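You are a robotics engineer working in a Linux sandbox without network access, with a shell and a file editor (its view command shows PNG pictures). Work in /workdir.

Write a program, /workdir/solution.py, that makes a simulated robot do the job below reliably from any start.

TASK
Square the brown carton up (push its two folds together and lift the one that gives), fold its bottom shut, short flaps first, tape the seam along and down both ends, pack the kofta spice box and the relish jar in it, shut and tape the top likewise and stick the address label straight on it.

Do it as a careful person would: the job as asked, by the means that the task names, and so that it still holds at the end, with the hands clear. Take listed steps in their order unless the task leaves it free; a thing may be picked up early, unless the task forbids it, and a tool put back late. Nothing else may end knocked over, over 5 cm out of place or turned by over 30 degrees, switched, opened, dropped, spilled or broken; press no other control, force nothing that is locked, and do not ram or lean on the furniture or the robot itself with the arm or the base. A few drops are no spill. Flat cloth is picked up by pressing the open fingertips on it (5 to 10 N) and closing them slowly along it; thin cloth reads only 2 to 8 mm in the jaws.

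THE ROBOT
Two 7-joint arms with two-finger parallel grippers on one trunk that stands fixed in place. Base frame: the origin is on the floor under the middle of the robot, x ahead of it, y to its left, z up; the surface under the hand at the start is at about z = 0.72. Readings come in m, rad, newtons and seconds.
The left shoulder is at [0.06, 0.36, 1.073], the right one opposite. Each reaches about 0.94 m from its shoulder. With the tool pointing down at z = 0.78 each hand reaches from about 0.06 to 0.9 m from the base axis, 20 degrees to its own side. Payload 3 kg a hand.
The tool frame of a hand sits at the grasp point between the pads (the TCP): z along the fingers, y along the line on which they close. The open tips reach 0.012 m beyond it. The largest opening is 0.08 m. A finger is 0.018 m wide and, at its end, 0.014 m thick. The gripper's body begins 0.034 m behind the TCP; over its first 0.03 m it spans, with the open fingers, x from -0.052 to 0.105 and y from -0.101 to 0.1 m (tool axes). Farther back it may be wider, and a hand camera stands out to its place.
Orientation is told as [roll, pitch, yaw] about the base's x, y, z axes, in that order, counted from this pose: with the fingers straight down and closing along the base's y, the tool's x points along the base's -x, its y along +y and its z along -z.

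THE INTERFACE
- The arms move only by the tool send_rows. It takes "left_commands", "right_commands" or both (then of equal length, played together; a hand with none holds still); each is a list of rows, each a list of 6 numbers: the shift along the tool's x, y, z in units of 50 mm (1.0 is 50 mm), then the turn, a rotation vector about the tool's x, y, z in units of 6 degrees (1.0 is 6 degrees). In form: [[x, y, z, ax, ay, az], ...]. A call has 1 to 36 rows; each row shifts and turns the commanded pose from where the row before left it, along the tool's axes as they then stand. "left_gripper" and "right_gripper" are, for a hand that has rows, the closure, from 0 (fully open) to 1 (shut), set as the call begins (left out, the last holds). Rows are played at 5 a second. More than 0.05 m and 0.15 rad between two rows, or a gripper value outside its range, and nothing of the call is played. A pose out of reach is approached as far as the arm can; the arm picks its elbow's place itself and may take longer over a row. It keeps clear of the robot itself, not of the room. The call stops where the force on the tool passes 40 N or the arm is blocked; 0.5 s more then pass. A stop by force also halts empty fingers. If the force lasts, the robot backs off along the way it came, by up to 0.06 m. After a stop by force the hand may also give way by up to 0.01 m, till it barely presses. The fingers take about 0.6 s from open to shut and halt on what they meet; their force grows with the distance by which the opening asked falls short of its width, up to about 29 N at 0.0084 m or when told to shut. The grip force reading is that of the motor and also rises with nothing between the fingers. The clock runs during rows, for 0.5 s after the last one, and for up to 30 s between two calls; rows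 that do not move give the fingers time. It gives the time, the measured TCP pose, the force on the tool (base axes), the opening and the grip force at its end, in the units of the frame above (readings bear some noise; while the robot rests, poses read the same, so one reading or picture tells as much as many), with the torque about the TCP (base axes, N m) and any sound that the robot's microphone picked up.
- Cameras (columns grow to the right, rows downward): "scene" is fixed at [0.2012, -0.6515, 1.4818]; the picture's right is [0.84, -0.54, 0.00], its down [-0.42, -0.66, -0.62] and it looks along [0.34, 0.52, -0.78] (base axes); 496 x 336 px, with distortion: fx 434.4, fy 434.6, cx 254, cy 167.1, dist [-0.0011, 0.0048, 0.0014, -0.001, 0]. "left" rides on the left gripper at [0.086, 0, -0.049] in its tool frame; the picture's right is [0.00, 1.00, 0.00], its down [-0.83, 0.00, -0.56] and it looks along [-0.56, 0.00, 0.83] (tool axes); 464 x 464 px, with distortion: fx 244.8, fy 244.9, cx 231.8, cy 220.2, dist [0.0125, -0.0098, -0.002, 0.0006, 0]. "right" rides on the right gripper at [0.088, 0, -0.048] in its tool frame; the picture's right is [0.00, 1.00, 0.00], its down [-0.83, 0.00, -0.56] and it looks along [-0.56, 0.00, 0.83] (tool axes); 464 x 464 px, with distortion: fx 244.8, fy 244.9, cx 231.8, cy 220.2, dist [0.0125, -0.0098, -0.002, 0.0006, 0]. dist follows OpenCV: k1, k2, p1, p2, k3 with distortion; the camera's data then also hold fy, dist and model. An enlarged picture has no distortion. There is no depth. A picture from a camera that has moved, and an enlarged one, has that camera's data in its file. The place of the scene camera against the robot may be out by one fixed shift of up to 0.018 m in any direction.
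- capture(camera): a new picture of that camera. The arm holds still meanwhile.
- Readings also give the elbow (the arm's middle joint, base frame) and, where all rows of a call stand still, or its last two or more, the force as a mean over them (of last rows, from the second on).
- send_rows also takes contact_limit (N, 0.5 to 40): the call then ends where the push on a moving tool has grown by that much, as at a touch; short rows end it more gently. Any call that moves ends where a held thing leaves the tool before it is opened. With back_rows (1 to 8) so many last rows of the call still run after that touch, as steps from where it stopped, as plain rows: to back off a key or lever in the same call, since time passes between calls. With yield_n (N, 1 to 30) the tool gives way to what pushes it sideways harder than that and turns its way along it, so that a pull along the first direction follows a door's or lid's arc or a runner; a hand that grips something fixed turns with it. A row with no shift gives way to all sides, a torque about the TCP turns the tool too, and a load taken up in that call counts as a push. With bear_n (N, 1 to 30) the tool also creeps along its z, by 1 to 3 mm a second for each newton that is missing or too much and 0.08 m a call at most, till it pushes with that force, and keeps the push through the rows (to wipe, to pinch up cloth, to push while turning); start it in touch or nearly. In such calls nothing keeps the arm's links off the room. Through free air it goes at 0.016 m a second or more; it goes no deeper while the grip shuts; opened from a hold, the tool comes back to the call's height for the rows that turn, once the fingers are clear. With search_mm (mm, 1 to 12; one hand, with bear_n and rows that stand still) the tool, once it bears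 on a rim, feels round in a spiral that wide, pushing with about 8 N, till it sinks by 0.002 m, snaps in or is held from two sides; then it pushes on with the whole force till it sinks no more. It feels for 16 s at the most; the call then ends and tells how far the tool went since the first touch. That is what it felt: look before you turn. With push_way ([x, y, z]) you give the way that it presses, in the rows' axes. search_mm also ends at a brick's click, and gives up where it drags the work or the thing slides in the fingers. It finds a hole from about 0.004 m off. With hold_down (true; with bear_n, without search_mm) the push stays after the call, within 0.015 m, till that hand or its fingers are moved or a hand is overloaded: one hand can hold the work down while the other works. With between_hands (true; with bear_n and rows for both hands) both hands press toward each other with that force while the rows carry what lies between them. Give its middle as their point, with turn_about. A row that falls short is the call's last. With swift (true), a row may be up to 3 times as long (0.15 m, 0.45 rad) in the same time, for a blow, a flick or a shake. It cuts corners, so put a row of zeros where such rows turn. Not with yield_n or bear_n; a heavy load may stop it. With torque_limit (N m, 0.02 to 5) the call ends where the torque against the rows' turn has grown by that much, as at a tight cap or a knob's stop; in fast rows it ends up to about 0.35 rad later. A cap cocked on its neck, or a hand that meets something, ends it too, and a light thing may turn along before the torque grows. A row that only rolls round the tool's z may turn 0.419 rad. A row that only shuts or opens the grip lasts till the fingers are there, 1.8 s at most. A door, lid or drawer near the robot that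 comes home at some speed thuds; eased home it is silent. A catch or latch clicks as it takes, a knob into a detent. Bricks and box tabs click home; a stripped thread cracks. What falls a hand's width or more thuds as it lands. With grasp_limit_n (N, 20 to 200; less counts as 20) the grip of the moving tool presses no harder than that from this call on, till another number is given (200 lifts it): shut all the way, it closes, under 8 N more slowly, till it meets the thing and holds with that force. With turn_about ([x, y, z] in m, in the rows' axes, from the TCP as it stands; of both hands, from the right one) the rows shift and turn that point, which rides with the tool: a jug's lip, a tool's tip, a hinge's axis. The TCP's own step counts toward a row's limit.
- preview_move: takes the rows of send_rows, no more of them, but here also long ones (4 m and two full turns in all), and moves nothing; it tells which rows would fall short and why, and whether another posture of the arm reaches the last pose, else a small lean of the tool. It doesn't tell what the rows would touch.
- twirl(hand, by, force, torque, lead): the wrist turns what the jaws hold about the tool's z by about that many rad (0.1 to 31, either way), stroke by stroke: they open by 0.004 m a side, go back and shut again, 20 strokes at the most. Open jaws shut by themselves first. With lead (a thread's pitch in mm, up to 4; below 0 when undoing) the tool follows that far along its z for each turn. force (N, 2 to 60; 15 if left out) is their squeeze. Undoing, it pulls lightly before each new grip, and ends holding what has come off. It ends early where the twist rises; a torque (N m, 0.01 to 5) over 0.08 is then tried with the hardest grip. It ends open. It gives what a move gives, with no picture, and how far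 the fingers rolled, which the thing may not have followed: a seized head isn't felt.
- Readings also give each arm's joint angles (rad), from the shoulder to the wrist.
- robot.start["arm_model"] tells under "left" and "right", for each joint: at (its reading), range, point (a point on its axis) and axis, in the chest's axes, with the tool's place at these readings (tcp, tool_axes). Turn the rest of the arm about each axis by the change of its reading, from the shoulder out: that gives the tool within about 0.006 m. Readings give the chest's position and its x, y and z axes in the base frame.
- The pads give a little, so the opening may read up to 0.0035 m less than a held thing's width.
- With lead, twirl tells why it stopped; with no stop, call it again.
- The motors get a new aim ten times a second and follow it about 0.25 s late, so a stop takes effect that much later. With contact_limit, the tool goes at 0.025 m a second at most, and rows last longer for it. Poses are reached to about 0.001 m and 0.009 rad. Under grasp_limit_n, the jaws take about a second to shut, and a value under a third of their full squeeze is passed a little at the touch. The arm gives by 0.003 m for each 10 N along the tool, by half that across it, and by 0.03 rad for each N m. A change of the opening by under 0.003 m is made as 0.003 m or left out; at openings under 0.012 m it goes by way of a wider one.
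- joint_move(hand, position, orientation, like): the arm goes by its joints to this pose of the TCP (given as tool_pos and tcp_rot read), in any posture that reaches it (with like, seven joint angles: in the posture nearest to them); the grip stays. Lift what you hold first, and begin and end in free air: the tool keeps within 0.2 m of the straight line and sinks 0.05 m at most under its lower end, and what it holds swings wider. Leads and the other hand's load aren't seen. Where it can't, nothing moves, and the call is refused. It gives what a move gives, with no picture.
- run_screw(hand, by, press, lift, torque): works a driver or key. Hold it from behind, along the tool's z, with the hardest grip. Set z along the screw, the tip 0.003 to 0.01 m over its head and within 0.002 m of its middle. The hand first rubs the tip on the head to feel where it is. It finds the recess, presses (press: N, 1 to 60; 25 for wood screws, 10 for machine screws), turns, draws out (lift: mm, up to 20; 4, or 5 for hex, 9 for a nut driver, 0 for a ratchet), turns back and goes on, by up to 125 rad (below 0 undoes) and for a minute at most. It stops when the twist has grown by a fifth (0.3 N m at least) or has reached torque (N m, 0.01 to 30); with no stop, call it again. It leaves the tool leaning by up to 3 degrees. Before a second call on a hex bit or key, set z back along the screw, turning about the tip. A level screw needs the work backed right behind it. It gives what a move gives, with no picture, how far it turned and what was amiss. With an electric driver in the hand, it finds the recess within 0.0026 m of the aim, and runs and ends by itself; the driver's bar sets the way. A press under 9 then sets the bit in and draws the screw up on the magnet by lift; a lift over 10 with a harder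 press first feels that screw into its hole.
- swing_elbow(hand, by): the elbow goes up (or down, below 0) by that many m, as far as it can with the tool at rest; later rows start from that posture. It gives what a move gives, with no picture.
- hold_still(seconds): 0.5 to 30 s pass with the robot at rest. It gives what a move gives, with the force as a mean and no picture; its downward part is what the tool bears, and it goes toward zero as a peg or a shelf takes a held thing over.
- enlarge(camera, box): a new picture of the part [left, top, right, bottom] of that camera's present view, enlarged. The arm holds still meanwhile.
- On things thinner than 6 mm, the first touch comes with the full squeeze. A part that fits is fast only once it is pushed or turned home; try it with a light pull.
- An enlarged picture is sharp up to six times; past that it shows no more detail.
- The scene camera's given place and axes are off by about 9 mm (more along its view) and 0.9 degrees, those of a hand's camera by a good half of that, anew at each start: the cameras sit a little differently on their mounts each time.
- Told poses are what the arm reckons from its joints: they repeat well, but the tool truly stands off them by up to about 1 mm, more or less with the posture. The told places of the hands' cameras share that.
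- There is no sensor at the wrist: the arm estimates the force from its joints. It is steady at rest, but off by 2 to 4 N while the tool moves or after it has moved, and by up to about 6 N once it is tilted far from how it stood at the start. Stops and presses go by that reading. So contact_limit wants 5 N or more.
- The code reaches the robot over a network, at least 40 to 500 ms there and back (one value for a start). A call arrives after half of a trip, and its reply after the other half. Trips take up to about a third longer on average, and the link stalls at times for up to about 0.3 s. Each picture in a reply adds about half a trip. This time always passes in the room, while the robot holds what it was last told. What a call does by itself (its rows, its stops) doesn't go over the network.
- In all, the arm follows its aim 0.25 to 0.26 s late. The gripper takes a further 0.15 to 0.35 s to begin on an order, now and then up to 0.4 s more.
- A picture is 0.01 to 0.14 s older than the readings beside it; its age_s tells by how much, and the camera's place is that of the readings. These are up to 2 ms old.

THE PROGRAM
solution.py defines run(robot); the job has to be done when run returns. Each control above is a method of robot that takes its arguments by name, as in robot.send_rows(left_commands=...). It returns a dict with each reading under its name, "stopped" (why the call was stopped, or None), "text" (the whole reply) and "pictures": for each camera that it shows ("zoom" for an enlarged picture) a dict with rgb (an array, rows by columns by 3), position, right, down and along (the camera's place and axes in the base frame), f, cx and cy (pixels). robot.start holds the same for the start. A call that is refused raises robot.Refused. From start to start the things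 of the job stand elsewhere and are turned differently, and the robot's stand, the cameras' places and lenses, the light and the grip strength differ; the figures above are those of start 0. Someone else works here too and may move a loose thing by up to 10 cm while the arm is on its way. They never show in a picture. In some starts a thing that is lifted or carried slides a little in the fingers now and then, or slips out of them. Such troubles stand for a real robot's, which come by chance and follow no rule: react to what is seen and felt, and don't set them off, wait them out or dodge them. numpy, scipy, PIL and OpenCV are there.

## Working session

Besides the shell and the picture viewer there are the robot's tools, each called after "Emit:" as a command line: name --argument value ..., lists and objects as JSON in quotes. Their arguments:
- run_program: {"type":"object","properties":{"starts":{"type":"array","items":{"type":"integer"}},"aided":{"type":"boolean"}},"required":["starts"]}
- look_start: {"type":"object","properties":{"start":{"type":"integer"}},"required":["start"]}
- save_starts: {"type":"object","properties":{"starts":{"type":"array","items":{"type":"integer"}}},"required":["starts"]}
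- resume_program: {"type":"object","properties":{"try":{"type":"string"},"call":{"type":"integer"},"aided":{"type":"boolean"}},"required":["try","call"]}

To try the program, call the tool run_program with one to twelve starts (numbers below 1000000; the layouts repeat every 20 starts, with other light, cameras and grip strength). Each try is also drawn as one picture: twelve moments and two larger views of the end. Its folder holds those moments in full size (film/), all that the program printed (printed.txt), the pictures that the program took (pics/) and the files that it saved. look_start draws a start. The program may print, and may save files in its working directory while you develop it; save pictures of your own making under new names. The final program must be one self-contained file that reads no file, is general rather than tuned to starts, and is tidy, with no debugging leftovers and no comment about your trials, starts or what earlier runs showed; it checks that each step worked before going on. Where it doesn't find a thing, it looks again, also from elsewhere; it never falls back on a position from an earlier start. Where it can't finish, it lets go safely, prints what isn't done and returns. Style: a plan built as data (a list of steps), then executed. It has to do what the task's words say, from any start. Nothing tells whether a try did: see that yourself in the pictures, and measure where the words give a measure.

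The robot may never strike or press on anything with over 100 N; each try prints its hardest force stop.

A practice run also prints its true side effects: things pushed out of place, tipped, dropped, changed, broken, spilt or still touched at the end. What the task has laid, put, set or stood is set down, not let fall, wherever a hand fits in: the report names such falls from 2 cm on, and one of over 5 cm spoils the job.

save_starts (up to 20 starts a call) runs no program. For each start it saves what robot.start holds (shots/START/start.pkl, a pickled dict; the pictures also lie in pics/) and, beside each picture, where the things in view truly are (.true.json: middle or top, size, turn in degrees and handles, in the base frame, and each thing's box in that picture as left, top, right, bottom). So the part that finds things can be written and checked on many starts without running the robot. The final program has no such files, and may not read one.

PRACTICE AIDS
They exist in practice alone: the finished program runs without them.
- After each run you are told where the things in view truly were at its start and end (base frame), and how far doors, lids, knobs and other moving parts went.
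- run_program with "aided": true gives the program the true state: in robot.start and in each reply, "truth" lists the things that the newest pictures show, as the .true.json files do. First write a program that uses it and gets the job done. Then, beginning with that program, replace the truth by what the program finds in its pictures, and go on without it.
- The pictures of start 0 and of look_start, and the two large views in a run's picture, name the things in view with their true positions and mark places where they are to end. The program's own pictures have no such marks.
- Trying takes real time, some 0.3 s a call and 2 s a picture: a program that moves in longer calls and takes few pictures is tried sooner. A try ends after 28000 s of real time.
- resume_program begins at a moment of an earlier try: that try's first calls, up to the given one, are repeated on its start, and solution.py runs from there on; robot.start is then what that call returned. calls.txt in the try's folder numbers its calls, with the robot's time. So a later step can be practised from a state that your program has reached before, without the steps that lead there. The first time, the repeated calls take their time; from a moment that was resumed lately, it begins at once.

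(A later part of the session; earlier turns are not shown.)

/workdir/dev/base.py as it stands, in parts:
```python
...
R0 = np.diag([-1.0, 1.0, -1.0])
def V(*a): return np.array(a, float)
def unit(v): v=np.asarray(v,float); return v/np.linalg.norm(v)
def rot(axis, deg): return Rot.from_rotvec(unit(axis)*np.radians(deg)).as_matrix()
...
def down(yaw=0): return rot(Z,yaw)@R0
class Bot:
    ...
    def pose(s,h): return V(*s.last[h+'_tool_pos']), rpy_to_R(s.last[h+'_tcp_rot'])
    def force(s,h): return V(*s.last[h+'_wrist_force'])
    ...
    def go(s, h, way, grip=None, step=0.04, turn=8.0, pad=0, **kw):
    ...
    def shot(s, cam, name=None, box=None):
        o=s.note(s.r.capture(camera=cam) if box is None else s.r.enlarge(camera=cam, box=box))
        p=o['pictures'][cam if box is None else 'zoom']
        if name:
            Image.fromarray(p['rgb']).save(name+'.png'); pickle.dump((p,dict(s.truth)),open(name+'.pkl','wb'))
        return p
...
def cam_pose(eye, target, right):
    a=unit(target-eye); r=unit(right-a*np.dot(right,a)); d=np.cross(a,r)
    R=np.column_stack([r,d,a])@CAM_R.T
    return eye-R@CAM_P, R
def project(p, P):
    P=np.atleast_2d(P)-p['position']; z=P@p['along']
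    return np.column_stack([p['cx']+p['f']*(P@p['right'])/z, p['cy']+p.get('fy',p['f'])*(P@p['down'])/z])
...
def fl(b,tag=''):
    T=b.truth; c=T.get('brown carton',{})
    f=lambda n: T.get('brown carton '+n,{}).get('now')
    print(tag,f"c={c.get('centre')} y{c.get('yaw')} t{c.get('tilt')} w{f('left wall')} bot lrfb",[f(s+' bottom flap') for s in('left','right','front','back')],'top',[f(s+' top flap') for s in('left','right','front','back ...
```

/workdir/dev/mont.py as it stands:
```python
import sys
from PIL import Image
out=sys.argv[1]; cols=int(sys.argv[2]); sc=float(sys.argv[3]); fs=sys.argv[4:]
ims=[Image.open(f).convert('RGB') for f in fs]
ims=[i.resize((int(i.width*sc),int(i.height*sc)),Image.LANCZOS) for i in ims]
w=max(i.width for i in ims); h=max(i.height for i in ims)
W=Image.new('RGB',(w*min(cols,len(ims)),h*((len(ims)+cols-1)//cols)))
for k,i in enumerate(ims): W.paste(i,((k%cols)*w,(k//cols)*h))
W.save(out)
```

Emit:
run_program --starts '[1]' --aided true

```text
start 1: the program ran to its end; ended at 44 s after 25 calls; force stops 1, the hardest at 40 N; side effects: none; picture: runs/009_start1/film.png
truly, at the start (base frame, m): brown carton middle [0.55, -0.175, 0.722], turned -90.0 degrees; kofta spice box middle [0.508, 0.16, 0.74], turned 68.0 degrees; brown carton inside top [0.505, -0.175, 0.798], turned -90.0 degrees; relish jar middle [0.414, 0.169, 0.752], turned 52.0 degrees; address label middle [0.645, 0.08, 0.795], turned -90.0 degrees; brown carton back wall middle [0.55, -0.325, 0.731], turned to 178.0 degrees (shut 90.0, open 0.0); brown carton left wall middle [0.55, -0.14, 0.728], turned to 2.0 degrees (shut 90.0, open 0.0); brown carton back top flap middle [0.639, -0.325, 0.731], turned to 0.0 degrees (shut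 90.0, open 0.0); brown carton front top flap middle [0.639, -0.175, 0.722], turned to 0.0 degrees (shut 90.0, open 0.0); brown carton left top flap middle [0.635, -0.14, 0.728], turned to 0.0 degrees (shut 90.0, open 0.0); brown carton back bottom flap middle [0.461, -0.325, 0.731], turned to 0.0 degrees (shut 90.0, open 0.0); brown carton front bottom flap middle [0.461, -0.175, 0.722], turned to 0.0 degrees (shut 90.0, open 0.0); label feeder middle [0.671, 0.08, 0.757], turned -90.0 degrees; brown carton left bottom flap middle [0.465, -0.14, 0.728], turned to 0.0 degrees (shut 90.0, open 0.0); brown carton right bottom flap middle [0.465, -0.36, 0.724], turned to -0.0 degrees (shut 90.0, open 0.0); leaflet middle [0.899, -0.25, 0.853], turned -90.0 degrees
truly, at the end (base frame, m): brown carton middle [0.554, -0.169, 0.722], turned -90.0 degrees; brown carton inside top [0.51, -0.169, 0.798], turned -90.0 degrees; relish jar middle [0.414, 0.169, 0.752], turned 52.0 degrees; address label middle [0.645, 0.08, 0.795], turned -90.0 degrees; brown carton left wall middle [0.555, -0.125, 0.76], turned to 27.2 degrees (shut 90.0, open 0.0); brown carton left top flap middle [0.64, -0.125, 0.76], turned to 0.0 degrees (shut 90.0, open 0.0); brown carton left bottom flap middle [0.47, -0.124, 0.76], turned to 0.0 degrees (shut 90.0, open 0.0); brown carton back wall middle [0.554, -0.302, 0.794], turned to 152.8 degrees (shut 90.0, open 0.0); brown carton right wall middle [0.553, -0.347, 0.756], turned to 27.2 degrees (shut 90.0, open 0.0); brown carton front top flap middle [0.643, -0.17, 0.722], turned to 0.1 degrees (shut 90.0, open 0.0); brown carton front bottom flap middle [0.466, -0.169, 0.722], turned to 0.1 degrees (shut 90.0, open 0.0); brown carton back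 bottom flap middle [0.465, -0.302, 0.794], turned to 0.0 degrees (shut 90.0, open 0.0); brown carton back top flap middle [0.643, -0.303, 0.794], turned to 0.0 degrees (shut 90.0, open 0.0); brown carton right bottom flap middle [0.468, -0.346, 0.756], turned to -0.0 degrees (shut 90.0, open 0.0); brown carton right top flap middle [0.638, -0.347, 0.756], turned to -0.0 degrees (shut 90.0, open 0.0); label feeder middle [0.671, 0.08, 0.757], turned -90.0 degrees
truly, parts that move: brown carton back wall turns from 90 (shut) to 0 (open) degrees: 178 at the start, 102.1 to 178 on the way, 152.8 at the end; brown carton left wall turns from 90 (shut) to 0 (open) degrees: 2 at the start, 2 to 77.9 on the way, 27.2 at the end; brown carton back top flap turns from 90 (shut) to 0 (open) degrees: 0 at the start, 0 to 0 on the way, 0 at the end; brown carton front top flap turns from 90 (shut) to 0 (open) degrees: 0 at the start, 0 to 0.1 on the way, 0.1 at the end; brown carton left top flap turns from 90 (shut) to 0 (open) degrees: 0 at the start, 0 to 0 on the way, 0 at the end; brown carton back bottom flap turns from 90 (shut) to 0 (open) degrees: 0 at the start, 0 to 0 on the way, 0 at the end; brown carton front bottom flap turns from 90 (shut) to 0 (open) degrees: 0 at the start, 0 to 0.1 on the way, 0.1 at the end; brown carton left bottom flap turns from 90 (shut) to 0 (open) degrees: 0 at the start, 0 to 0 on the way, 0 at the end
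 push 0.004 L[ 0.5503 -0.0551  0.7333] F[0.1 7.3 0.9] R[ 0.5506 -0.4432  0.7409] F[-0.1 -8.7 -0.2] c=[0.55, -0.174, 0.722] y-90.0 t0 w2.0
 push 0.013 L[ 0.5527 -0.0557  0.7333] F[-4. 27.  6.] R[ 0.5503 -0.4431  0.742 ] F[ -0.4 -29.2   1.7] c=[0.551, -0.175, 0.722] y-90.0 t0 w2.4
arc 4 L[ 0.5528 -0.0556  0.7333] F[-3.6 27.   6. ] R[ 0.5504 -0.4426  0.7467] F[ -0.2 -27.7   0.6] c=[0.552, -0.174, 0.722] y-90.0 t0 w4.2
arc 8 L[ 0.5529 -0.0556  0.7333] F[-1.5 24.6  4.8] R[ 0.5508 -0.4414  0.758 ] F[  0.2 -25.    1.7] c=[0.552, -0.174, 0.722] y-90.0 t0 w8.5
arc 12 L[ 0.5524 -0.0553  0.7333] F[-0.4 15.5  2.7] R[ 0.5503 -0.4399  0.7663] F[  1.8 -16.7   0.8] c=[0.551, -0.174, 0.722] y-90.0 t0 w11.8
arc 20 L[ 0.5509 -0.0542  0.7331] F[-0.5  9.5  1.6] R[ 0.5504 -0.4355  0.7853] F[ -0.1 -11.1  -1. ] c=[0.55, -0.174, 0.724] y-90.0 t1 w16.1
arc 30 L[ 0.5507 -0.054   0.7331] F[ 0.3  6.  -1. ] R[ 0.5507 -0.4241  0.8078] F[-0.2 -7.  -0.1] c=[0.55, -0.174, 0.722] y-90.0 t0 w28.6
arc 45 L[ 0.5506 -0.0527  0.7328] F[ 1.4  5.1 -1.7] R[ 0.551  -0.4013  0.8385] F[-0.1 -8.1  3.1] c=[0.55, -0.174, 0.722] y-90.0 t0 w43.3
arc 55 L[ 0.5507 -0.0523  0.7328] F[ 1.5  5.9 -1.6] R[ 0.5514 -0.3817  0.8559] F[ -0.7 -10.3   6.7] c=[0.55, -0.173, 0.722] y-90.0 t0 w53.5
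arc 65 L[ 0.5516 -0.0483  0.7345] F[-1.8 18.5  3.4] R[ 0.5512 -0.3622  0.8681] F[ -1.2 -17.2   8.2] c=[0.551, -0.174, 0.722] y-90.0 t0 w62.1
arc 75 L[ 0.5552 -0.0438  0.7375] F[-2.2 31.4  8.7] R[ 0.5522 -0.3401  0.8793] F[ -2.6 -24.   13.9] c=[0.554, -0.179, 0.722] y-91.0 t0 w73.5
  stopped2 stopped in row 4 (left hand): the force on the tool passed its limit at 40 N (the readings are from after the 
arc 90 L[ 0.5568 -0.0404  0.7391] F[-1.3  5.5  4. ] R[ 0.5532 -0.3327  0.8821] F[ 0.  -4.7  3. ] c=[0.555, -0.182, 0.722] y-91.0 t0 w77.5
released L[ 0.5566 -0.042   0.7386] F[ 0.2 -0.1 -0.8] R[ 0.5528 -0.3592  0.8818] F[-0.2  0.4  0.7] c=[0.554, -0.169, 0.722] y-90.0 t0 w27.2
released L[ 0.556  -0.0426  0.738 ] F[-0.2  0.2 -1.4] R[ 0.5527 -0.406   0.8818] F[-1.5  0.7  1.6] c=[0.554, -0.169, 0.722] y-90.0 t0 w27.2
 c=[0.554, -0.169, 0.722] y-90.0 t0 w27.2 bot lrfb [0.0, -0.0, 0.1, 0.0] top [0.0, -0.0, 0.1, 0.0] FL [-0.2  0.2 -1.4] FR [-1.5  0.7  1.6]
 c=[0.554, -0.169, 0.722] y-90.0 t0 w27.2 bot lrfb [0.0, -0.0, 0.1, 0.0] top [0.0, -0.0, 0.1, 0.0] FL [-0.2  0.1 -1.3] FR [-1.4  0.7  1.6]
```

```bash
cd /workdir/runs; cd $(ls -d * | tail -1); pwd; python3 ../../dev/mont.py /tmp/a.png 4 0.7 s*.png
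```

```text
/workdir/runs/009_start1
```

View /tmp/a.png

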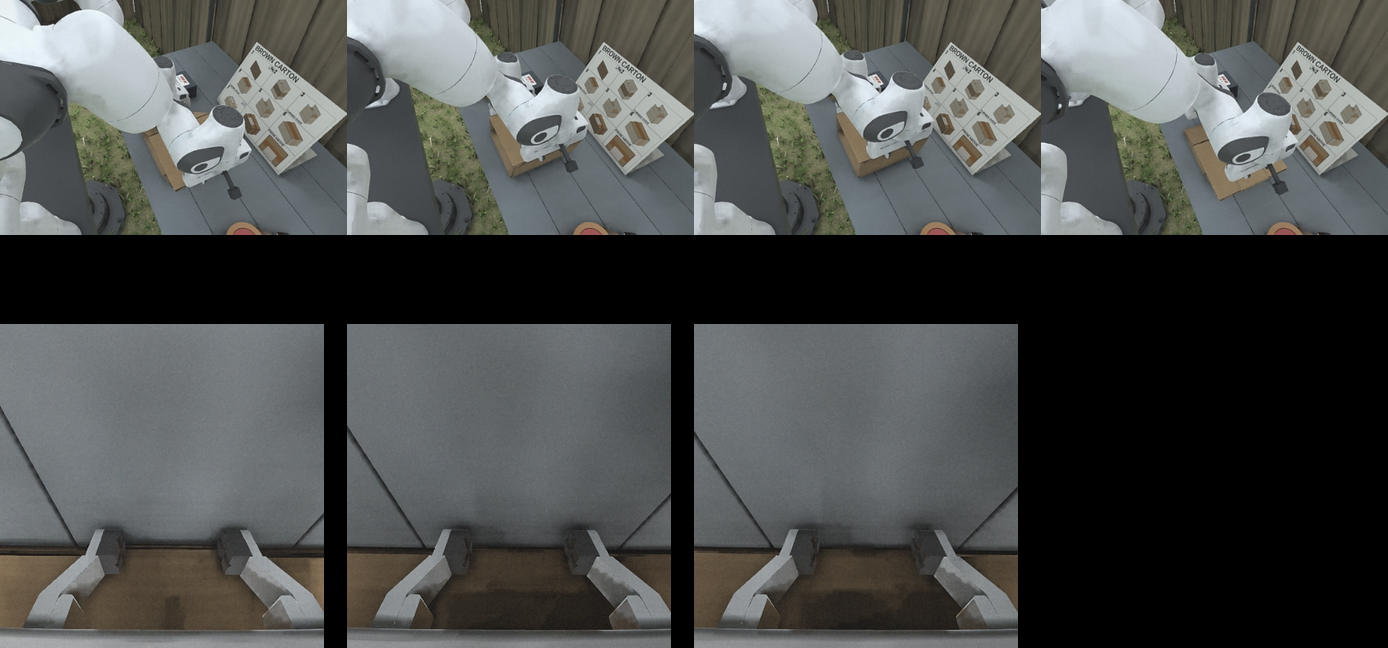

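```bash
cd /workdir/dev; cat > ortho.py <<'EOF'
from base import *
def ortho(p, origin, ex, ey, xr, yr, res=0.0005):
    xs=np.arange(xr[0],xr[1],res); ys=np.arange(yr[1],yr[0],-res)
    G=origin+xs[None,:,None]*ex+ys[:,None,None]*ey
    uv=project(p,G.reshape(-1,3)).reshape(len(ys),len(xs),2).astype(np.float32)
    return cv2.remap(p['rgb'],uv[...,0],uv[...,1],cv2.INTER_CUBIC)
def grid(im,xr,yr,res,step=0.01):
    im=im.copy()
    for x in np.arange(np.ceil(xr[0]/step)*step,xr[1],step):
        u=int(round((x-xr[0])/res)); im[::4,min(u,im.shape[1]-1)]=(0,255,255)
        if round(x/step)%2==0: cv2.putText(im,f'{x*1000:.0f}',(u+2,12),0,0.4,(255,255,0),1)
    for y in np.arange(np.ceil(yr[0]/step)*step,yr[1],step):
        v=int(round((yr[1]-y)/res)); im[min(v,im.shape[0]-1),::4]=(0,255,255)
        cv2.putText(im,f'{y*1000:.0f}',(2,v-2),0,0.4,(255,255,0),1)
    return im
EOF
python3 - <<'EOF'
from ortho import *
p,T=pickle.load(open('../runs/004_start4/g1.pkl','rb')); g=T['red tape gun']; c=V(*g['centre']); R=rot(Z,g['yaw'])
print(R.T@(V(*g['handles'][0])-c), R.T@(p['position']-c))
xr,yr=(-0.17,0.17),(-0.08,0.08)
a=grid(ortho(p,c+Z*0.027,R@X,R@Y,xr,yr,0.00025),xr,yr,0.00025)
p,T=pickle.load(open('../runs/004_start4/g0.pkl','rb')); print(R.T@(p['position']-c))
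xr,yr=(0.07,0.17),(-0.08,0.0)
b=grid(ortho(p,c+Z*0.027,R@X,R@Y,xr,yr,0.000147),xr,yr,0.000147)
W=np.zeros((a.shape[0]+b.shape[0],a.shape[1],3),np.uint8); W[:a.shape[0]]=a; W[a.shape[0]:,:b.shape[1]]=b
p,T=pickle.load(open('../runs/003_start17/gun0z.pkl','rb')); g=T['red tape gun']; c=V(*g['centre']); R=rot(Z,g['yaw']); print(R.T@(p['position']-c))
xr,yr=(-0.17,0.0),(-0.08,0.05)
b=grid(ortho(p,c+Z*0.016,R@X,R@Y,xr,yr,0.00026),xr,yr,0.00026); W[a.shape[0]:a.shape[0]+b.shape[0],-b.shape[1]:]=b
Image.fromarray(W).save('/tmp/a.png')
EOF
```

```text
[-0.0943 -0.0172  0.    ] [ 0.0017 -0.0009  0.3284]
[ 0.1109 -0.0214  0.2485]
[-0.0187  0.004   0.2784]
```

View /tmp/a.png

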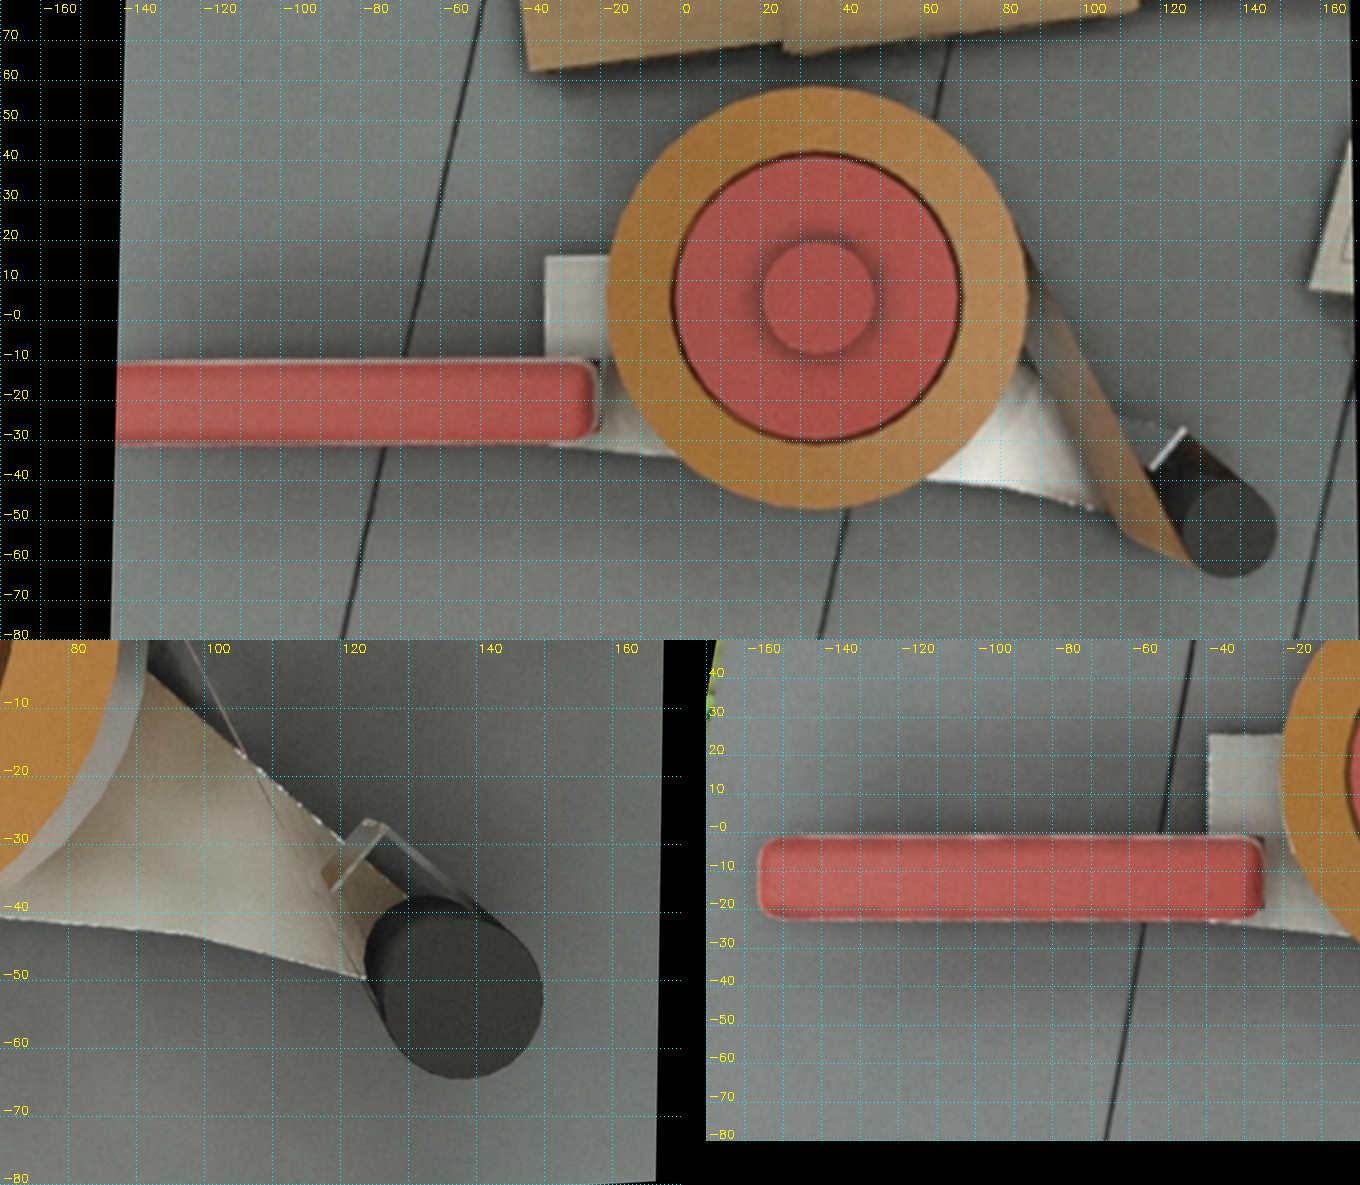

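```bash
cd /workdir/dev; cat >> base.py <<'EOF'
ROLLER=V(0.1412,-0.0502,0); RR_=0.0123
def pick_gun(b,u=-0.045):
    g=b.truth['red tape gun']; c=V(*g['centre']); Rg=rot(Z,g['yaw'])
    p=c+Rg@V(u,-0.0172,0); R=Rg@R0
    b.go('right',[(p+Z*0.12,R),(p+Z*0.03,R)],grip=0.3); b.go('right',(p-Z*0.003,R),step=0.015,pad=1)
    b.go('right',(p-Z*0.003,R),grip=1.0,pad=4)
    p,R=b.pose('right'); b.gun=(R.T@(c+Rg@ROLLER-p), R.T@Rg)
    print('gripped',b.last['right_width'],b.last['right_finger_force'])
def gun_pose(b,roller,Rg):
    R=Rg@b.gun[1].T; return roller-R@b.gun[0],R
def gunR(travel,phi):
    """handle phi degrees up from the horizontal travel direction"""
    t=unit(travel); f=np.radians(phi); u=-(t*np.cos(f)+Z*np.sin(f)); v=-t*np.sin(f)+Z*np.cos(f)
    return np.column_stack([u,v,np.cross(u,v)])
def gs(b,tag=''):
    p,R=b.pose('right'); g=b.truth.get('red tape gun',{}); Rg=R@b.gun[1]; ro=p+R@b.gun[0]
    print(tag,'roller',ro,'F',b.force('right'),'T',V(*b.last['right_torque']),'w',b.last['right_width'],'dc',(Rg.T@(V(*g['centre'])-(ro-Rg@ROLLER))).round(3),g['yaw'],g['tilt'],[l for l in b.last['text'].split('\n') if 'sound' in l or 'heard' in l])
EOF
cat > e6.py <<'EOF'
def run(robot):
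    b=Bot(robot)
    c=V(*b.truth['brown carton']['centre'])
    pick_gun(b); gs(b,'grip')
    p,R=b.cmd['right']; b.go('right',(p+Z*0.05,R),step=0.01,pad=2); b.shot('right'); gs(b,'lifted')
    b.go('right',(p+Z*0.25,R),step=0.03); gs(b,'lifted')
    s=V(c[0]+0.07,c[1]-0.16,0.7325+RR_)
    G=gunR(-X,75)
    b.go('left',cam_pose(s+V(-0.08,0.27,0.12),s+V(-0.05,0,0.05),X))
    b.go('right',gun_pose(b,s+Z*0.08,G)); print(b.last['right_joint angles']); b.shot('left','t0'); gs(b,'over')
    b.go('right',gun_pose(b,s+Z*0.01,G),step=0.02,pad=2); gs(b,'near')
    for d in (0.0,0.002,0.004):
        b.go('right',gun_pose(b,s-Z*d,G),step=0.004,pad=2); gs(b,f'down {d}')
    for x in (0.01,0.03,0.06,0.1):
        b.go('right',gun_pose(b,s-Z*d-X*x,G),step=0.005,pad=2); gs(b,f'drawn {x}')
    b.shot('left','t1'); fl(b)
    b.go('right',gun_pose(b,s+Z*0.03-X*0.13,G),step=0.005,pad=2); gs(b,f'up'); b.shot('left','t2'); fl(b)
    print(b.last['text']); print([t for t in b.truth.values() if 'carton' not in t['name']])
EOF
cat base.py e6.py > ../solution.py
```

```text
(no output)
```

Emit:
run_program --starts '[1]' --aided true

```text
start 1: the program crashed; ended at 0 s after 0 calls; force stops 0; side effects: none; picture: runs/010_start1/film.png
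truly, at the start (base frame, m): brown carton middle [0.55, -0.175, 0.722], turned -90.0 degrees; kofta spice box middle [0.508, 0.16, 0.74], turned 68.0 degrees; brown carton inside top [0.505, -0.175, 0.798], turned -90.0 degrees; relish jar middle [0.414, 0.169, 0.752], turned 52.0 degrees; address label middle [0.645, 0.08, 0.795], turned -90.0 degrees; brown carton back wall middle [0.55, -0.325, 0.731], turned to 178.0 degrees (shut 90.0, open 0.0); brown carton left wall middle [0.55, -0.14, 0.728], turned to 2.0 degrees (shut 90.0, open 0.0); brown carton back top flap middle [0.639, -0.325, 0.731], turned to 0.0 degrees (shut 90.0, open 0.0); brown carton front top flap middle [0.639, -0.175, 0.722], turned to 0.0 degrees (shut 90.0, open 0.0); brown carton left top flap middle [0.635, -0.14, 0.728], turned to 0.0 degrees (shut 90.0, open 0.0); brown carton back bottom flap middle [0.461, -0.325, 0.731], turned to 0.0 degrees (shut 90.0, open 0.0); brown carton front bottom flap middle [0.461, -0.175, 0.722], turned to 0.0 degrees (shut 90.0, open 0.0); label feeder middle [0.671, 0.08, 0.757], turned -90.0 degrees; brown carton left bottom flap middle [0.465, -0.14, 0.728], turned to 0.0 degrees (shut 90.0, open 0.0); brown carton right bottom flap middle [0.465, -0.36, 0.724], turned to -0.0 degrees (shut 90.0, open 0.0); leaflet middle [0.899, -0.25, 0.853], turned -90.0 degrees
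truly, at the end (base frame, m): brown carton middle [0.55, -0.175, 0.722], turned -90.0 degrees; kofta spice box middle [0.508, 0.16, 0.74], turned 68.0 degrees; brown carton inside top [0.505, -0.175, 0.798], turned -90.0 degrees; relish jar middle [0.414, 0.169, 0.752], turned 52.0 degrees; address label middle [0.645, 0.08, 0.795], turned -90.0 degrees; brown carton back wall middle [0.55, -0.325, 0.731], turned to 178.0 degrees (shut 90.0, open 0.0); brown carton left wall middle [0.55, -0.14, 0.728], turned to 2.0 degrees (shut 90.0, open 0.0); brown carton back top flap middle [0.639, -0.325, 0.731], turned to 0.0 degrees (shut 90.0, open 0.0); brown carton front top flap middle [0.639, -0.175, 0.722], turned to 0.0 degrees (shut 90.0, open 0.0); brown carton left top flap middle [0.635, -0.14, 0.728], turned to 0.0 degrees (shut 90.0, open 0.0); brown carton back bottom flap middle [0.461, -0.325, 0.731], turned to 0.0 degrees (shut 90.0, open 0.0); brown carton front bottom flap middle [0.461, -0.175, 0.722], turned to 0.0 degrees (shut 90.0, open 0.0); label feeder middle [0.671, 0.08, 0.757], turned -90.0 degrees; brown carton left bottom flap middle [0.465, -0.14, 0.728], turned to 0.0 degrees (shut 90.0, open 0.0); brown carton right bottom flap middle [0.465, -0.36, 0.724], turned to -0.0 degrees (shut 90.0, open 0.0); leaflet middle [0.899, -0.25, 0.853], turned -90.0 degrees
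truly, parts that move: brown carton back wall turns from 90 (shut) to 0 (open) degrees: 178 at the start, 178 to 178 on the way, 178 at the end; brown carton left wall turns from 90 (shut) to 0 (open) degrees: 2 at the start, 2 to 2 on the way, 2 at the end; brown carton back top flap turns from 90 (shut) to 0 (open) degrees: 0 at the start, 0 to 0 on the way, 0 at the end; brown carton front top flap turns from 90 (shut) to 0 (open) degrees: 0 at the start, 0 to 0 on the way, 0 at the end; brown carton left top flap turns from 90 (shut) to 0 (open) degrees: 0 at the start, 0 to 0 on the way, 0 at the end; brown carton back bottom flap turns from 90 (shut) to 0 (open) degrees: 0 at the start, 0 to 0 on the way, 0 at the end; brown carton front bottom flap turns from 90 (shut) to 0 (open) degrees: 0 at the start, 0 to 0 on the way, 0 at the end; brown carton left bottom flap turns from 90 (shut) to 0 (open) degrees: 0 at the start, 0 to 0 on the way, 0 at the end
Traceback (most recent call last):
  File "solution.py", line 132, in run
    pick_gun(b); gs(b,'grip')
    ~~~~~~~~^^^
  File "solution.py", line 114, in pick_gun
    g=b.truth['red tape gun']; c=V(*g['centre']); Rg=rot(Z,g['yaw'])
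      ~~~~~~~^^^^^^^^^^^^^^^^
KeyError: 'red tape gun'
```

```bash
cd /workdir/dev; sed -i "s/^def pick_gun(b,u=-0.045):/def pick_gun(b,u=-0.045):\n    b.go('right',(V(0.52,-0.58,1.0),down())); b.shot('right')/" base.py; cat base.py e6.py > ../solution.py
```

```text
(no output)
```

Emit:
run_program --starts '[1]' --aided true

```text
start 1: the program ran to its end; ended at 42 s after 22 calls; force stops 0; side effects: kit tape gun is still touched; picture: runs/011_start1/film.png
truly, at the start (base frame, m): brown carton middle [0.55, -0.175, 0.722], turned -90.0 degrees; kofta spice box middle [0.508, 0.16, 0.74], turned 68.0 degrees; brown carton inside top [0.505, -0.175, 0.798], turned -90.0 degrees; relish jar middle [0.414, 0.169, 0.752], turned 52.0 degrees; address label middle [0.645, 0.08, 0.795], turned -90.0 degrees; brown carton back wall middle [0.55, -0.325, 0.731], turned to 178.0 degrees (shut 90.0, open 0.0); brown carton left wall middle [0.55, -0.14, 0.728], turned to 2.0 degrees (shut 90.0, open 0.0); brown carton back top flap middle [0.639, -0.325, 0.731], turned to 0.0 degrees (shut 90.0, open 0.0); brown carton front top flap middle [0.639, -0.175, 0.722], turned to 0.0 degrees (shut 90.0, open 0.0); brown carton left top flap middle [0.635, -0.14, 0.728], turned to 0.0 degrees (shut 90.0, open 0.0); brown carton back bottom flap middle [0.461, -0.325, 0.731], turned to 0.0 degrees (shut 90.0, open 0.0); brown carton front bottom flap middle [0.461, -0.175, 0.722], turned to 0.0 degrees (shut 90.0, open 0.0); label feeder middle [0.671, 0.08, 0.757], turned -90.0 degrees; brown carton left bottom flap middle [0.465, -0.14, 0.728], turned to 0.0 degrees (shut 90.0, open 0.0); brown carton right bottom flap middle [0.465,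 -0.36, 0.724], turned to -0.0 degrees (shut 90.0, open 0.0); leaflet middle [0.899, -0.25, 0.853], turned -90.0 degrees
truly, at the end (base frame, m): brown carton inside top [0.505, -0.175, 0.798], turned -90.0 degrees; address label middle [0.645, 0.08, 0.795], turned -90.0 degrees; red tape gun middle [0.504, -0.335, 0.925], turned 3.0 degrees; brown carton left wall middle [0.55, -0.14, 0.728], turned to 2.0 degrees (shut 90.0, open 0.0); brown carton left top flap middle [0.635, -0.14, 0.728], turned to 0.0 degrees (shut 90.0, open 0.0); brown carton left bottom flap middle [0.465, -0.14, 0.728], turned to 0.0 degrees (shut 90.0, open 0.0); brown carton front top flap middle [0.639, -0.175, 0.722], turned to -0.0 degrees (shut 90.0, open 0.0); brown carton front bottom flap middle [0.461, -0.175, 0.722], turned to -0.0 degrees (shut 90.0, open 0.0); brown carton back wall middle [0.55, -0.325, 0.731], turned to 178.0 degrees (shut 90.0, open 0.0); brown carton back bottom flap middle [0.461, -0.325, 0.731], turned to 0.0 degrees (shut 90.0, open 0.0); brown carton back top flap middle [0.639, -0.325, 0.731], turned to 0.4 degrees (shut 90.0, open 0.0); label feeder middle [0.671, 0.08, 0.757], turned -90.0 degrees; leaflet middle [0.899, -0.25, 0.853], turned -90.0 degrees
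truly, parts that move: brown carton back wall turns from 90 (shut) to 0 (open) degrees: 178 at the start, 178 to 178 on the way, 178 at the end; brown carton left wall turns from 90 (shut) to 0 (open) degrees: 2 at the start, 2 to 2 on the way, 2 at the end; brown carton back top flap turns from 90 (shut) to 0 (open) degrees: 0 at the start, 0 to 0.4 on the way, 0.4 at the end; brown carton front top flap turns from 90 (shut) to 0 (open) degrees: 0 at the start, 0 to 0 on the way, -0 at the end; brown carton left top flap turns from 90 (shut) to 0 (open) degrees: 0 at the start, 0 to 0 on the way, 0 at the end; brown carton back bottom flap turns from 90 (shut) to 0 (open) degrees: 0 at the start, 0 to 0 on the way, 0 at the end; brown carton front bottom flap turns from 90 (shut) to 0 (open) degrees: 0 at the start, 0 to 0 on the way, -0 at the end; brown carton left bottom flap turns from 90 (shut) to 0 (open) degrees: 0 at the start, 0 to 0 on the way, 0 at the end

drawn 0.03 roller [ 0.5934 -0.3334  0.7432] F [0.2 0.6 7.5] T [-0.61  0.07  0.11] w 0.0218 dc [-0.  0. -0.] 4.0 91 []
drawn 0.06 roller [ 0.5639 -0.334   0.7435] F [0.6 0.3 6.3] T [-0.5  -0.04  0.07] w 0.0218 dc [-0.    -0.    -0.001] 4.0 91 []
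drawn 0.1 roller [ 0.5243 -0.3338  0.7434] F [0.1 1.1 7.3] T [-0.51  0.04  0.09] w 0.0218 dc [-0.    -0.    -0.001] 4.0 91 []
 c=[0.55, -0.175, 0.722] y-90.0 t0 w2.0 bot lrfb [0.0, 0.0, -0.0, 0.0] top [0.0, 0.0, -0.0, 0.4] FL [-0.9  0.3  0.1] FR [0.1 1.1 7.3]
up roller [ 0.4923 -0.3349  0.7753] F [ 0.3  0.6 -1.4] T [-0.47  0.28  0.17] w 0.0218 dc [-0.  0. -0.] 3.0 91 []
 c=[0.55, -0.175, 0.722] y-90.0 t0 w2.0 bot lrfb [0.0, 0.0, -0.0, 0.0] top [0.0, 0.0, -0.0, 0.4] FL [-1.4  0.6  0. ] FR [ 0.3  0.6 -1.4]
time: 41.6
left_tool_pos: [0.5502, -0.161, 0.8862]
left_tcp_rot: [0.033, -0.719, -1.483]
left_wrist_force: [-1.4, 0.6, 0.0]
left_mean force: [-1.31, 0.53, 0.11]
left_torque: [-0.21, 0.12, 0.07]
left_width: 0.08
left_finger_force: 0.0
left_joint angles: [0.113, 0.778, 0.754, 1.923, 0.276, 0.084, -1.171]
left_elbow: [0.3169, 0.2739, 1.2562]
right_tool_pos: [0.4758, -0.3329, 0.9636]
right_tcp_rot: [1.59, 1.307, 0.019]
right_wrist_force: [0.3, 0.6, -1.4]
right_mean force: [0.07, 0.57, -1.37]
right_torque: [-0.47, 0.28, 0.17]
right_width: 0.0218
right_finger_force: 25.6
right_joint angles: [-0.265, 0.312, -0.183, 2.367, 1.197, 1.813, 0.145]
right_elbow: [0.2251, -0.42, 1.3491]
right joints allow a turn about the tool's z of: [1.92, -3.665]
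chest position: [0.0001, 0.0001, 1.0731]
chest axes: [[1.0, 0.0, -0.0001], [0.0, 1.0, 0.0], [0.0001, 0.0, 1.0]]
[{'name': 'kofta spice box', 'centre': [0.508, 0.16, 0.74], 'size': [0.085, 0.045, 0.04], 'yaw': 68.0, 'tilt': 0, 'foot_top_z': [0.72, 0.76]}, {'name': 'relish jar', 'centre': [0.414, 0.169, 0.752], 'size': [0.052, 0.052, 0.064], 'yaw': 52.0, 'tilt': 0, 'foot_top_z': [0.72, 0.784]}, {'name': 'address label', 'centre': [0.645, 0.08, 0.795], 'size': [0.076, 0.114, 0.0], 'yaw': -90.0, 'tilt': 0, 'foot_top_z': [0.794, 0.796]}, {'name': 'label feeder', 'centre': [0.671, 0.08, 0.757], 'size': [0.12, 0.118, 0.075], 'yaw': -90.0, 'tilt': 0, 'foot_top_z': [0.72, 0.795]}, {'name': 'leaflet', 'centre': [0.899, -0.25, 0.853], 'size': [0.42, 0.193, 0.265], 'yaw': -90.0, 'tilt': 0, 'foot_top_z': [0.72, 0.985]}, {'name': 'red tape gun', 'centre': [0.504, -0.335, 0.925], 'size': [0.307, 0.125, 0.058], 'yaw': 3.0, 'tilt': 91, 'foot_top_z': [0.76, 1.09], 'handles': [[0.463, -0.336, 1.011]]}]
```

```bash
cd /workdir/runs; cd $(ls -d * | tail -1); pwd; head -12 printed.txt; python3 ../../dev/mont.py /tmp/a.png 3 1 t*.png
```

```text
/workdir/runs/011_start1
gripped 0.0221 24.8
grip roller [ 0.6618 -0.6309  0.749 ] F [-0.8  0.2  0.8] T [-0.06 -0.39  0.08] w 0.0221 dc [0. 0. 0.] 10.0 0 []
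lifted roller [ 0.6615 -0.6312  0.7991] F [-0.3 -1.  -4.3] T [-0.08  0.14  0.11] w 0.0221 dc [-0.001  0.     0.   ] 10.0 0 []
lifted roller [ 0.6624 -0.6309  0.9986] F [-0.9 -0.8 -2.8] T [0.03 0.04 0.04] w 0.0221 dc [-0.     0.001 -0.   ] 10.0 0 []
[-0.227, 0.454, -0.14, 1.988, 1.337, 1.845, 0.393]
over roller [ 0.6228 -0.3351  0.8257] F [-1.7  0.5 -1.2] T [-0.6   0.26  0.04] w 0.0218 dc [ 0.001 -0.001 -0.   ] 3.0 91 []
near roller [ 0.6215 -0.3346  0.7547] F [-1.2  0.6  0.9] T [-0.88  0.2  -0.02] w 0.0218 dc [ 0.    -0.    -0.001] 3.0 91 []
down 0.0 roller [ 0.6215 -0.3344  0.7454] F [-0.3  1.6  2.4] T [-0.91  0.24  0.13] w 0.0218 dc [-0.    -0.    -0.001] 3.0 91 []
down 0.002 roller [ 0.622  -0.3349  0.744 ] F [-0.8  1.7  2.8] T [-0.82  0.15  0.06] w 0.0218 dc [ 0.001  0.    -0.   ] 3.0 91 []
down 0.004 roller [ 0.6219 -0.3346  0.7432] F [-1.1  0.6  8.3] T [-0.8   0.15  0.1 ] w 0.0218 dc [-0.     0.001 -0.   ] 3.0 91 []
drawn 0.01 roller [ 0.6139 -0.3341  0.7432] F [1.4 1.5 7.2] T [-0.55 -0.04  0.18] w 0.0218 dc [-0.    -0.    -0.001] 3.0 91 []
drawn 0.03 roller [ 0.5934 -0.3334  0.7432] F [0.2 0.6 7.5] T [-0.61  0.07  0.11] w 0.0218 dc [-0.  0. -0.] 4.0 91 []
```

View /tmp/a.png

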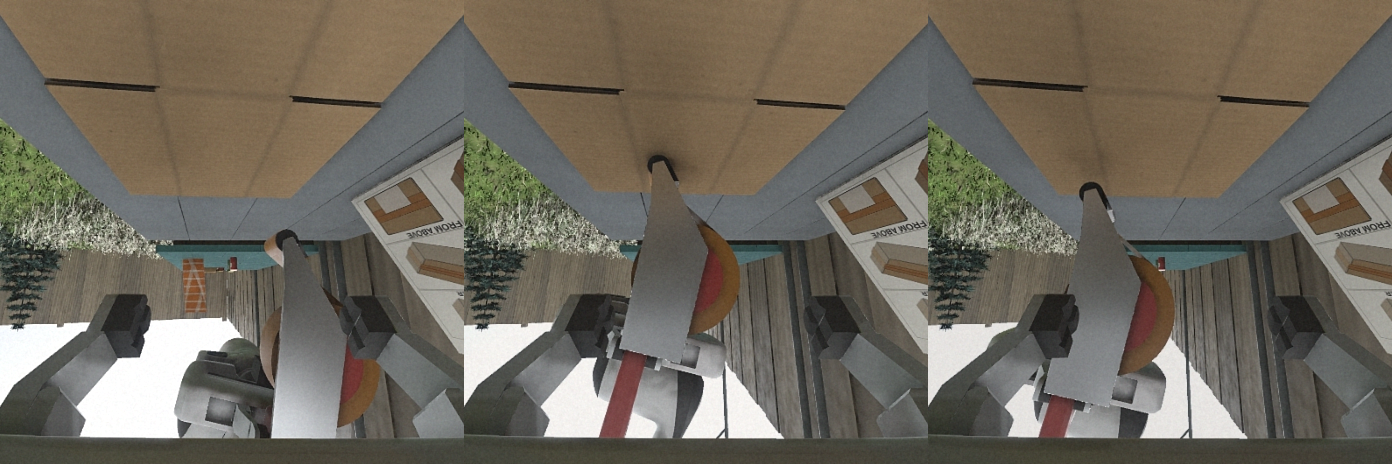

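```bash
cd /workdir/dev; cat > e7.py <<'EOF'
def run(robot):
    b=Bot(robot)
    c=V(0.55,-0.175,0.722)
    b.go('left',(V(0.5,0.3,1.0),down()))
    p,R=b.pose('right')
    Gn=gunR(-X,75); s=V(0.4923,-0.3349,0.7753)
    b.gun=(R.T@(s-p),R.T@Gn)
    def stroke(s,t,phi,d,L,name):
        G=gunR(t,phi); s=s+Z*RR_
        b.go('right',[gun_pose(b,s+Z*0.06,G),gun_pose(b,s+Z*0.01,G)],step=0.03,pad=1)
        b.go('right',gun_pose(b,s-Z*d,G),step=0.004,pad=5); gs(b,f'{name} down')
        for x in (0.3*L,L):
            b.go('right',gun_pose(b,s-Z*d+t*x,G),step=0.005,pad=2); gs(b,f'drawn {x:.3f}')
        b.go('right',gun_pose(b,s+Z*0.03+t*(x+0.02),G),step=0.005,pad=2); gs(b,f'up')
        b.shot('left',name); b.shot('scene',name+'s')
    b.go('left',cam_pose(V(0.45,0.12,1.0),V(0.53,-0.17,0.72),X))
    stroke(V(0.565,-0.14,0.728),-X,50,0.006,0.1,'u0')
    print([t['name'] for t in b.truth.values()])
EOF
cat base.py e7.py > ../solution.py
```

```text
(no output)
```

Emit:
resume_program --try "runs/011_start1" --call 22 --aided true

```text
start 1: the program ran to its end; ended at 64 s after 9 calls; force stops 0; side effects: kit tape gun is still touched; picture: runs/012_start1/film.png
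truly, at the start (base frame, m): brown carton middle [0.55, -0.175, 0.722], turned -90.0 degrees; kofta spice box middle [0.508, 0.16, 0.74], turned 68.0 degrees; brown carton inside top [0.505, -0.175, 0.798], turned -90.0 degrees; relish jar middle [0.414, 0.169, 0.752], turned 52.0 degrees; address label middle [0.645, 0.08, 0.795], turned -90.0 degrees; brown carton back wall middle [0.55, -0.325, 0.731], turned to 178.0 degrees (shut 90.0, open 0.0); brown carton left wall middle [0.55, -0.14, 0.728], turned to 2.0 degrees (shut 90.0, open 0.0); brown carton back top flap middle [0.639, -0.325, 0.731], turned to 0.0 degrees (shut 90.0, open 0.0); brown carton front top flap middle [0.639, -0.175, 0.722], turned to 0.0 degrees (shut 90.0, open 0.0); brown carton left top flap middle [0.635, -0.14, 0.728], turned to 0.0 degrees (shut 90.0, open 0.0); brown carton back bottom flap middle [0.461, -0.325, 0.731], turned to 0.0 degrees (shut 90.0, open 0.0); brown carton front bottom flap middle [0.461, -0.175, 0.722], turned to 0.0 degrees (shut 90.0, open 0.0); label feeder middle [0.671, 0.08, 0.757], turned -90.0 degrees; brown carton left bottom flap middle [0.465, -0.14, 0.728], turned to 0.0 degrees (shut 90.0, open 0.0); brown carton right bottom flap middle [0.465, -0.36, 0.724], turned to -0.0 degrees (shut 90.0, open 0.0); leaflet middle [0.899, -0.25, 0.853], turned -90.0 degrees
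truly, at the end (base frame, m): brown carton middle [0.55, -0.175, 0.722], turned -90.0 degrees; kofta spice box middle [0.508, 0.16, 0.74], turned 68.0 degrees; brown carton inside top [0.505, -0.175, 0.798], turned -90.0 degrees; address label middle [0.645, 0.08, 0.795], turned -90.0 degrees; red tape gun middle [0.392, -0.14, 0.911], turned 1.0 degrees; brown carton left bottom flap middle [0.465, -0.14, 0.728], turned to 0.4 degrees (shut 90.0, open 0.0); brown carton front bottom flap middle [0.461, -0.175, 0.722], turned to 0.0 degrees (shut 90.0, open 0.0); brown carton left wall middle [0.55, -0.14, 0.728], turned to 2.0 degrees (shut 90.0, open 0.0); brown carton back bottom flap middle [0.461, -0.325, 0.731], turned to 0.0 degrees (shut 90.0, open 0.0); label feeder middle [0.671, 0.08, 0.757], turned -90.0 degrees; brown carton right bottom flap middle [0.465, -0.36, 0.724], turned to 0.0 degrees (shut 90.0, open 0.0); brown carton left top flap middle [0.635, -0.14, 0.728], turned to 0.0 degrees (shut 90.0, open 0.0); brown carton back wall middle [0.55, -0.325, 0.731], turned to 178.0 degrees (shut 90.0, open 0.0); brown carton front top flap middle [0.639, -0.175, 0.722], turned to 0.0 degrees (shut 90.0, open 0.0); brown carton back top flap middle [0.639, -0.325, 0.731], turned to 0.4 degrees (shut 90.0, open 0.0)
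truly, parts that move: brown carton back wall turns from 90 (shut) to 0 (open) degrees: 178 at the start, 178 to 178 on the way, 178 at the end; brown carton left wall turns from 90 (shut) to 0 (open) degrees: 2 at the start, 2 to 2 on the way, 2 at the end; brown carton back top flap turns from 90 (shut) to 0 (open) degrees: 0 at the start, 0 to 0.4 on the way, 0.4 at the end; brown carton front top flap turns from 90 (shut) to 0 (open) degrees: 0 at the start, 0 to 0 on the way, 0 at the end; brown carton left top flap turns from 90 (shut) to 0 (open) degrees: 0 at the start, 0 to 0 on the way, 0 at the end; brown carton back bottom flap turns from 90 (shut) to 0 (open) degrees: 0 at the start, 0 to 0 on the way, 0 at the end; brown carton front bottom flap turns from 90 (shut) to 0 (open) degrees: 0 at the start, 0 to 0 on the way, 0 at the end; brown carton left bottom flap turns from 90 (shut) to 0 (open) degrees: 0 at the start, 0 to 0.4 on the way, 0.4 at the end
u0 down roller [ 0.5708 -0.1388  0.7407] F [0.1 0.3 9.4] T [-0.79 -0.65  0.22] w 0.0221 dc [-0.001  0.     0.   ] 1.0 91 []
drawn 0.030 roller [ 0.5405 -0.1394  0.7402] F [0.4 0.4 9.7] T [-0.77 -0.62  0.08] w 0.0223 dc [-0.001  0.001 -0.   ] 1.0 91 []
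drawn 0.100 roller [ 0.4707 -0.1399  0.7395] F [1.  1.3 7.5] T [-0.64 -0.41  0.1 ] w 0.0223 dc [-0.001  0.001 -0.001] 1.0 91 []
up roller [ 0.4449 -0.1403  0.77  ] F [-0.9  0.8 -0.6] T [-0.61  0.36 -0.15] w 0.0218 dc [-0.001 -0.    -0.   ] 1.0 91 []
['kofta spice box', 'brown carton inside', 'relish jar', 'address label', 'red tape gun', 'brown carton left wall', 'brown carton left top flap', 'brown carton left bottom flap', 'brown carton front top flap', 'brown carton front bottom flap', 'brown carton back wall', 'brown carton back bottom flap', 'brown carton right bottom flap', 'brown carton back top flap', 'label feeder', 'leaflet', 'brown carton']
```

```bash
cd /workdir/runs; cd $(ls -d * | tail -1); pwd; python3 ../../dev/mont.py /tmp/a.png 3 1.3 u*.png
```

```text
/workdir/runs/012_start1
```

View /tmp/a.png

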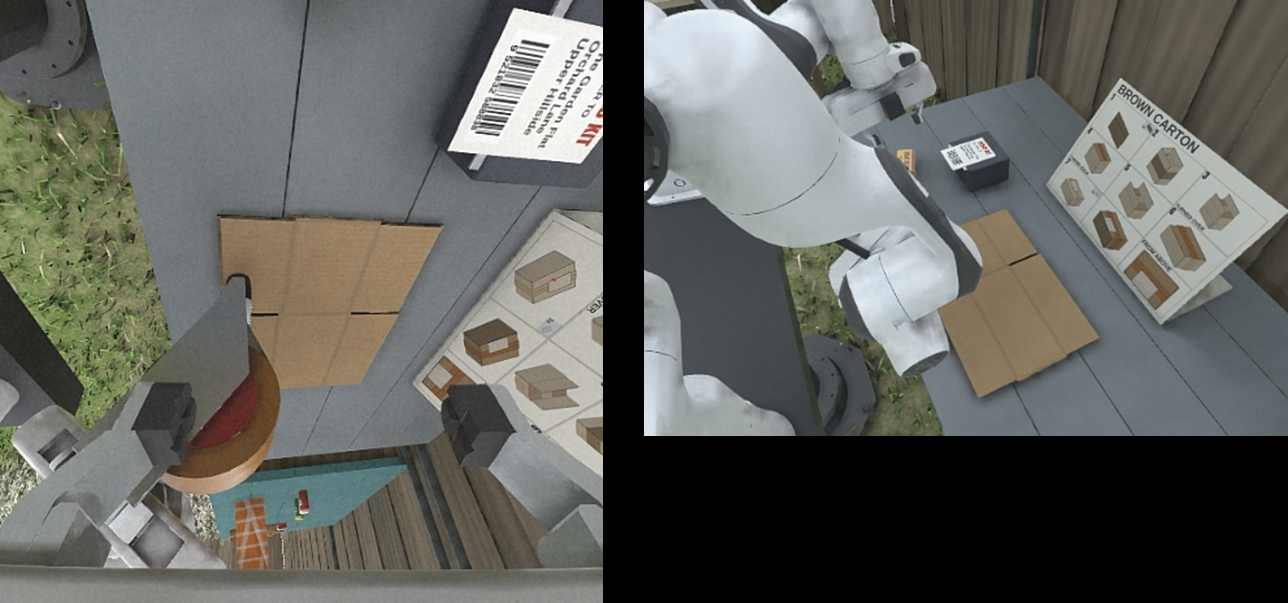

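```bash
cd /workdir/dev; cat > e7.py <<'EOF'
def run(robot):
    b=Bot(robot)
    c=V(0.55,-0.175,0.722)
    p,R=b.pose('right')
    Gn=gunR(-X,50); s=V(0.4449,-0.1403,0.77)
    b.gun=(R.T@(s-p),R.T@Gn)
    def stroke(s,t,phi,d,L,name):
        G=gunR(t,phi); s=s+Z*RR_
        b.go('right',[gun_pose(b,s+Z*0.06,G),gun_pose(b,s+Z*0.01,G)],step=0.03,pad=1)
        b.go('right',gun_pose(b,s-Z*d,G),step=0.004,pad=8); gs(b,f'{name} down')
        for x in (L,):
            b.go('right',gun_pose(b,s-Z*d+t*x,G),step=0.005,pad=2); gs(b,f'drawn {x:.3f}')
        b.go('right',gun_pose(b,s+Z*0.03+t*(x+0.02),G),step=0.005,pad=2); gs(b,f'up')
        b.shot('left',name)
    stroke(V(0.56,-0.14,0.728),-X,90,0.01,0.07,'u0')
    stroke(V(0.56,-0.14,0.728),-X,127,0.007,0.07,'u1')
    stroke(V(0.50,-0.14,0.728),-X,70,0.007,-0.07,'u2')
    stroke(V(0.71,-0.14,0.72),-X,60,0.007,0.05,'u3')
    stroke(V(0.60,-0.14,0.728),-X,25,0.007,0.05,'u4')
EOF
cat base.py e7.py > ../solution.py
```

```text
(no output)
```

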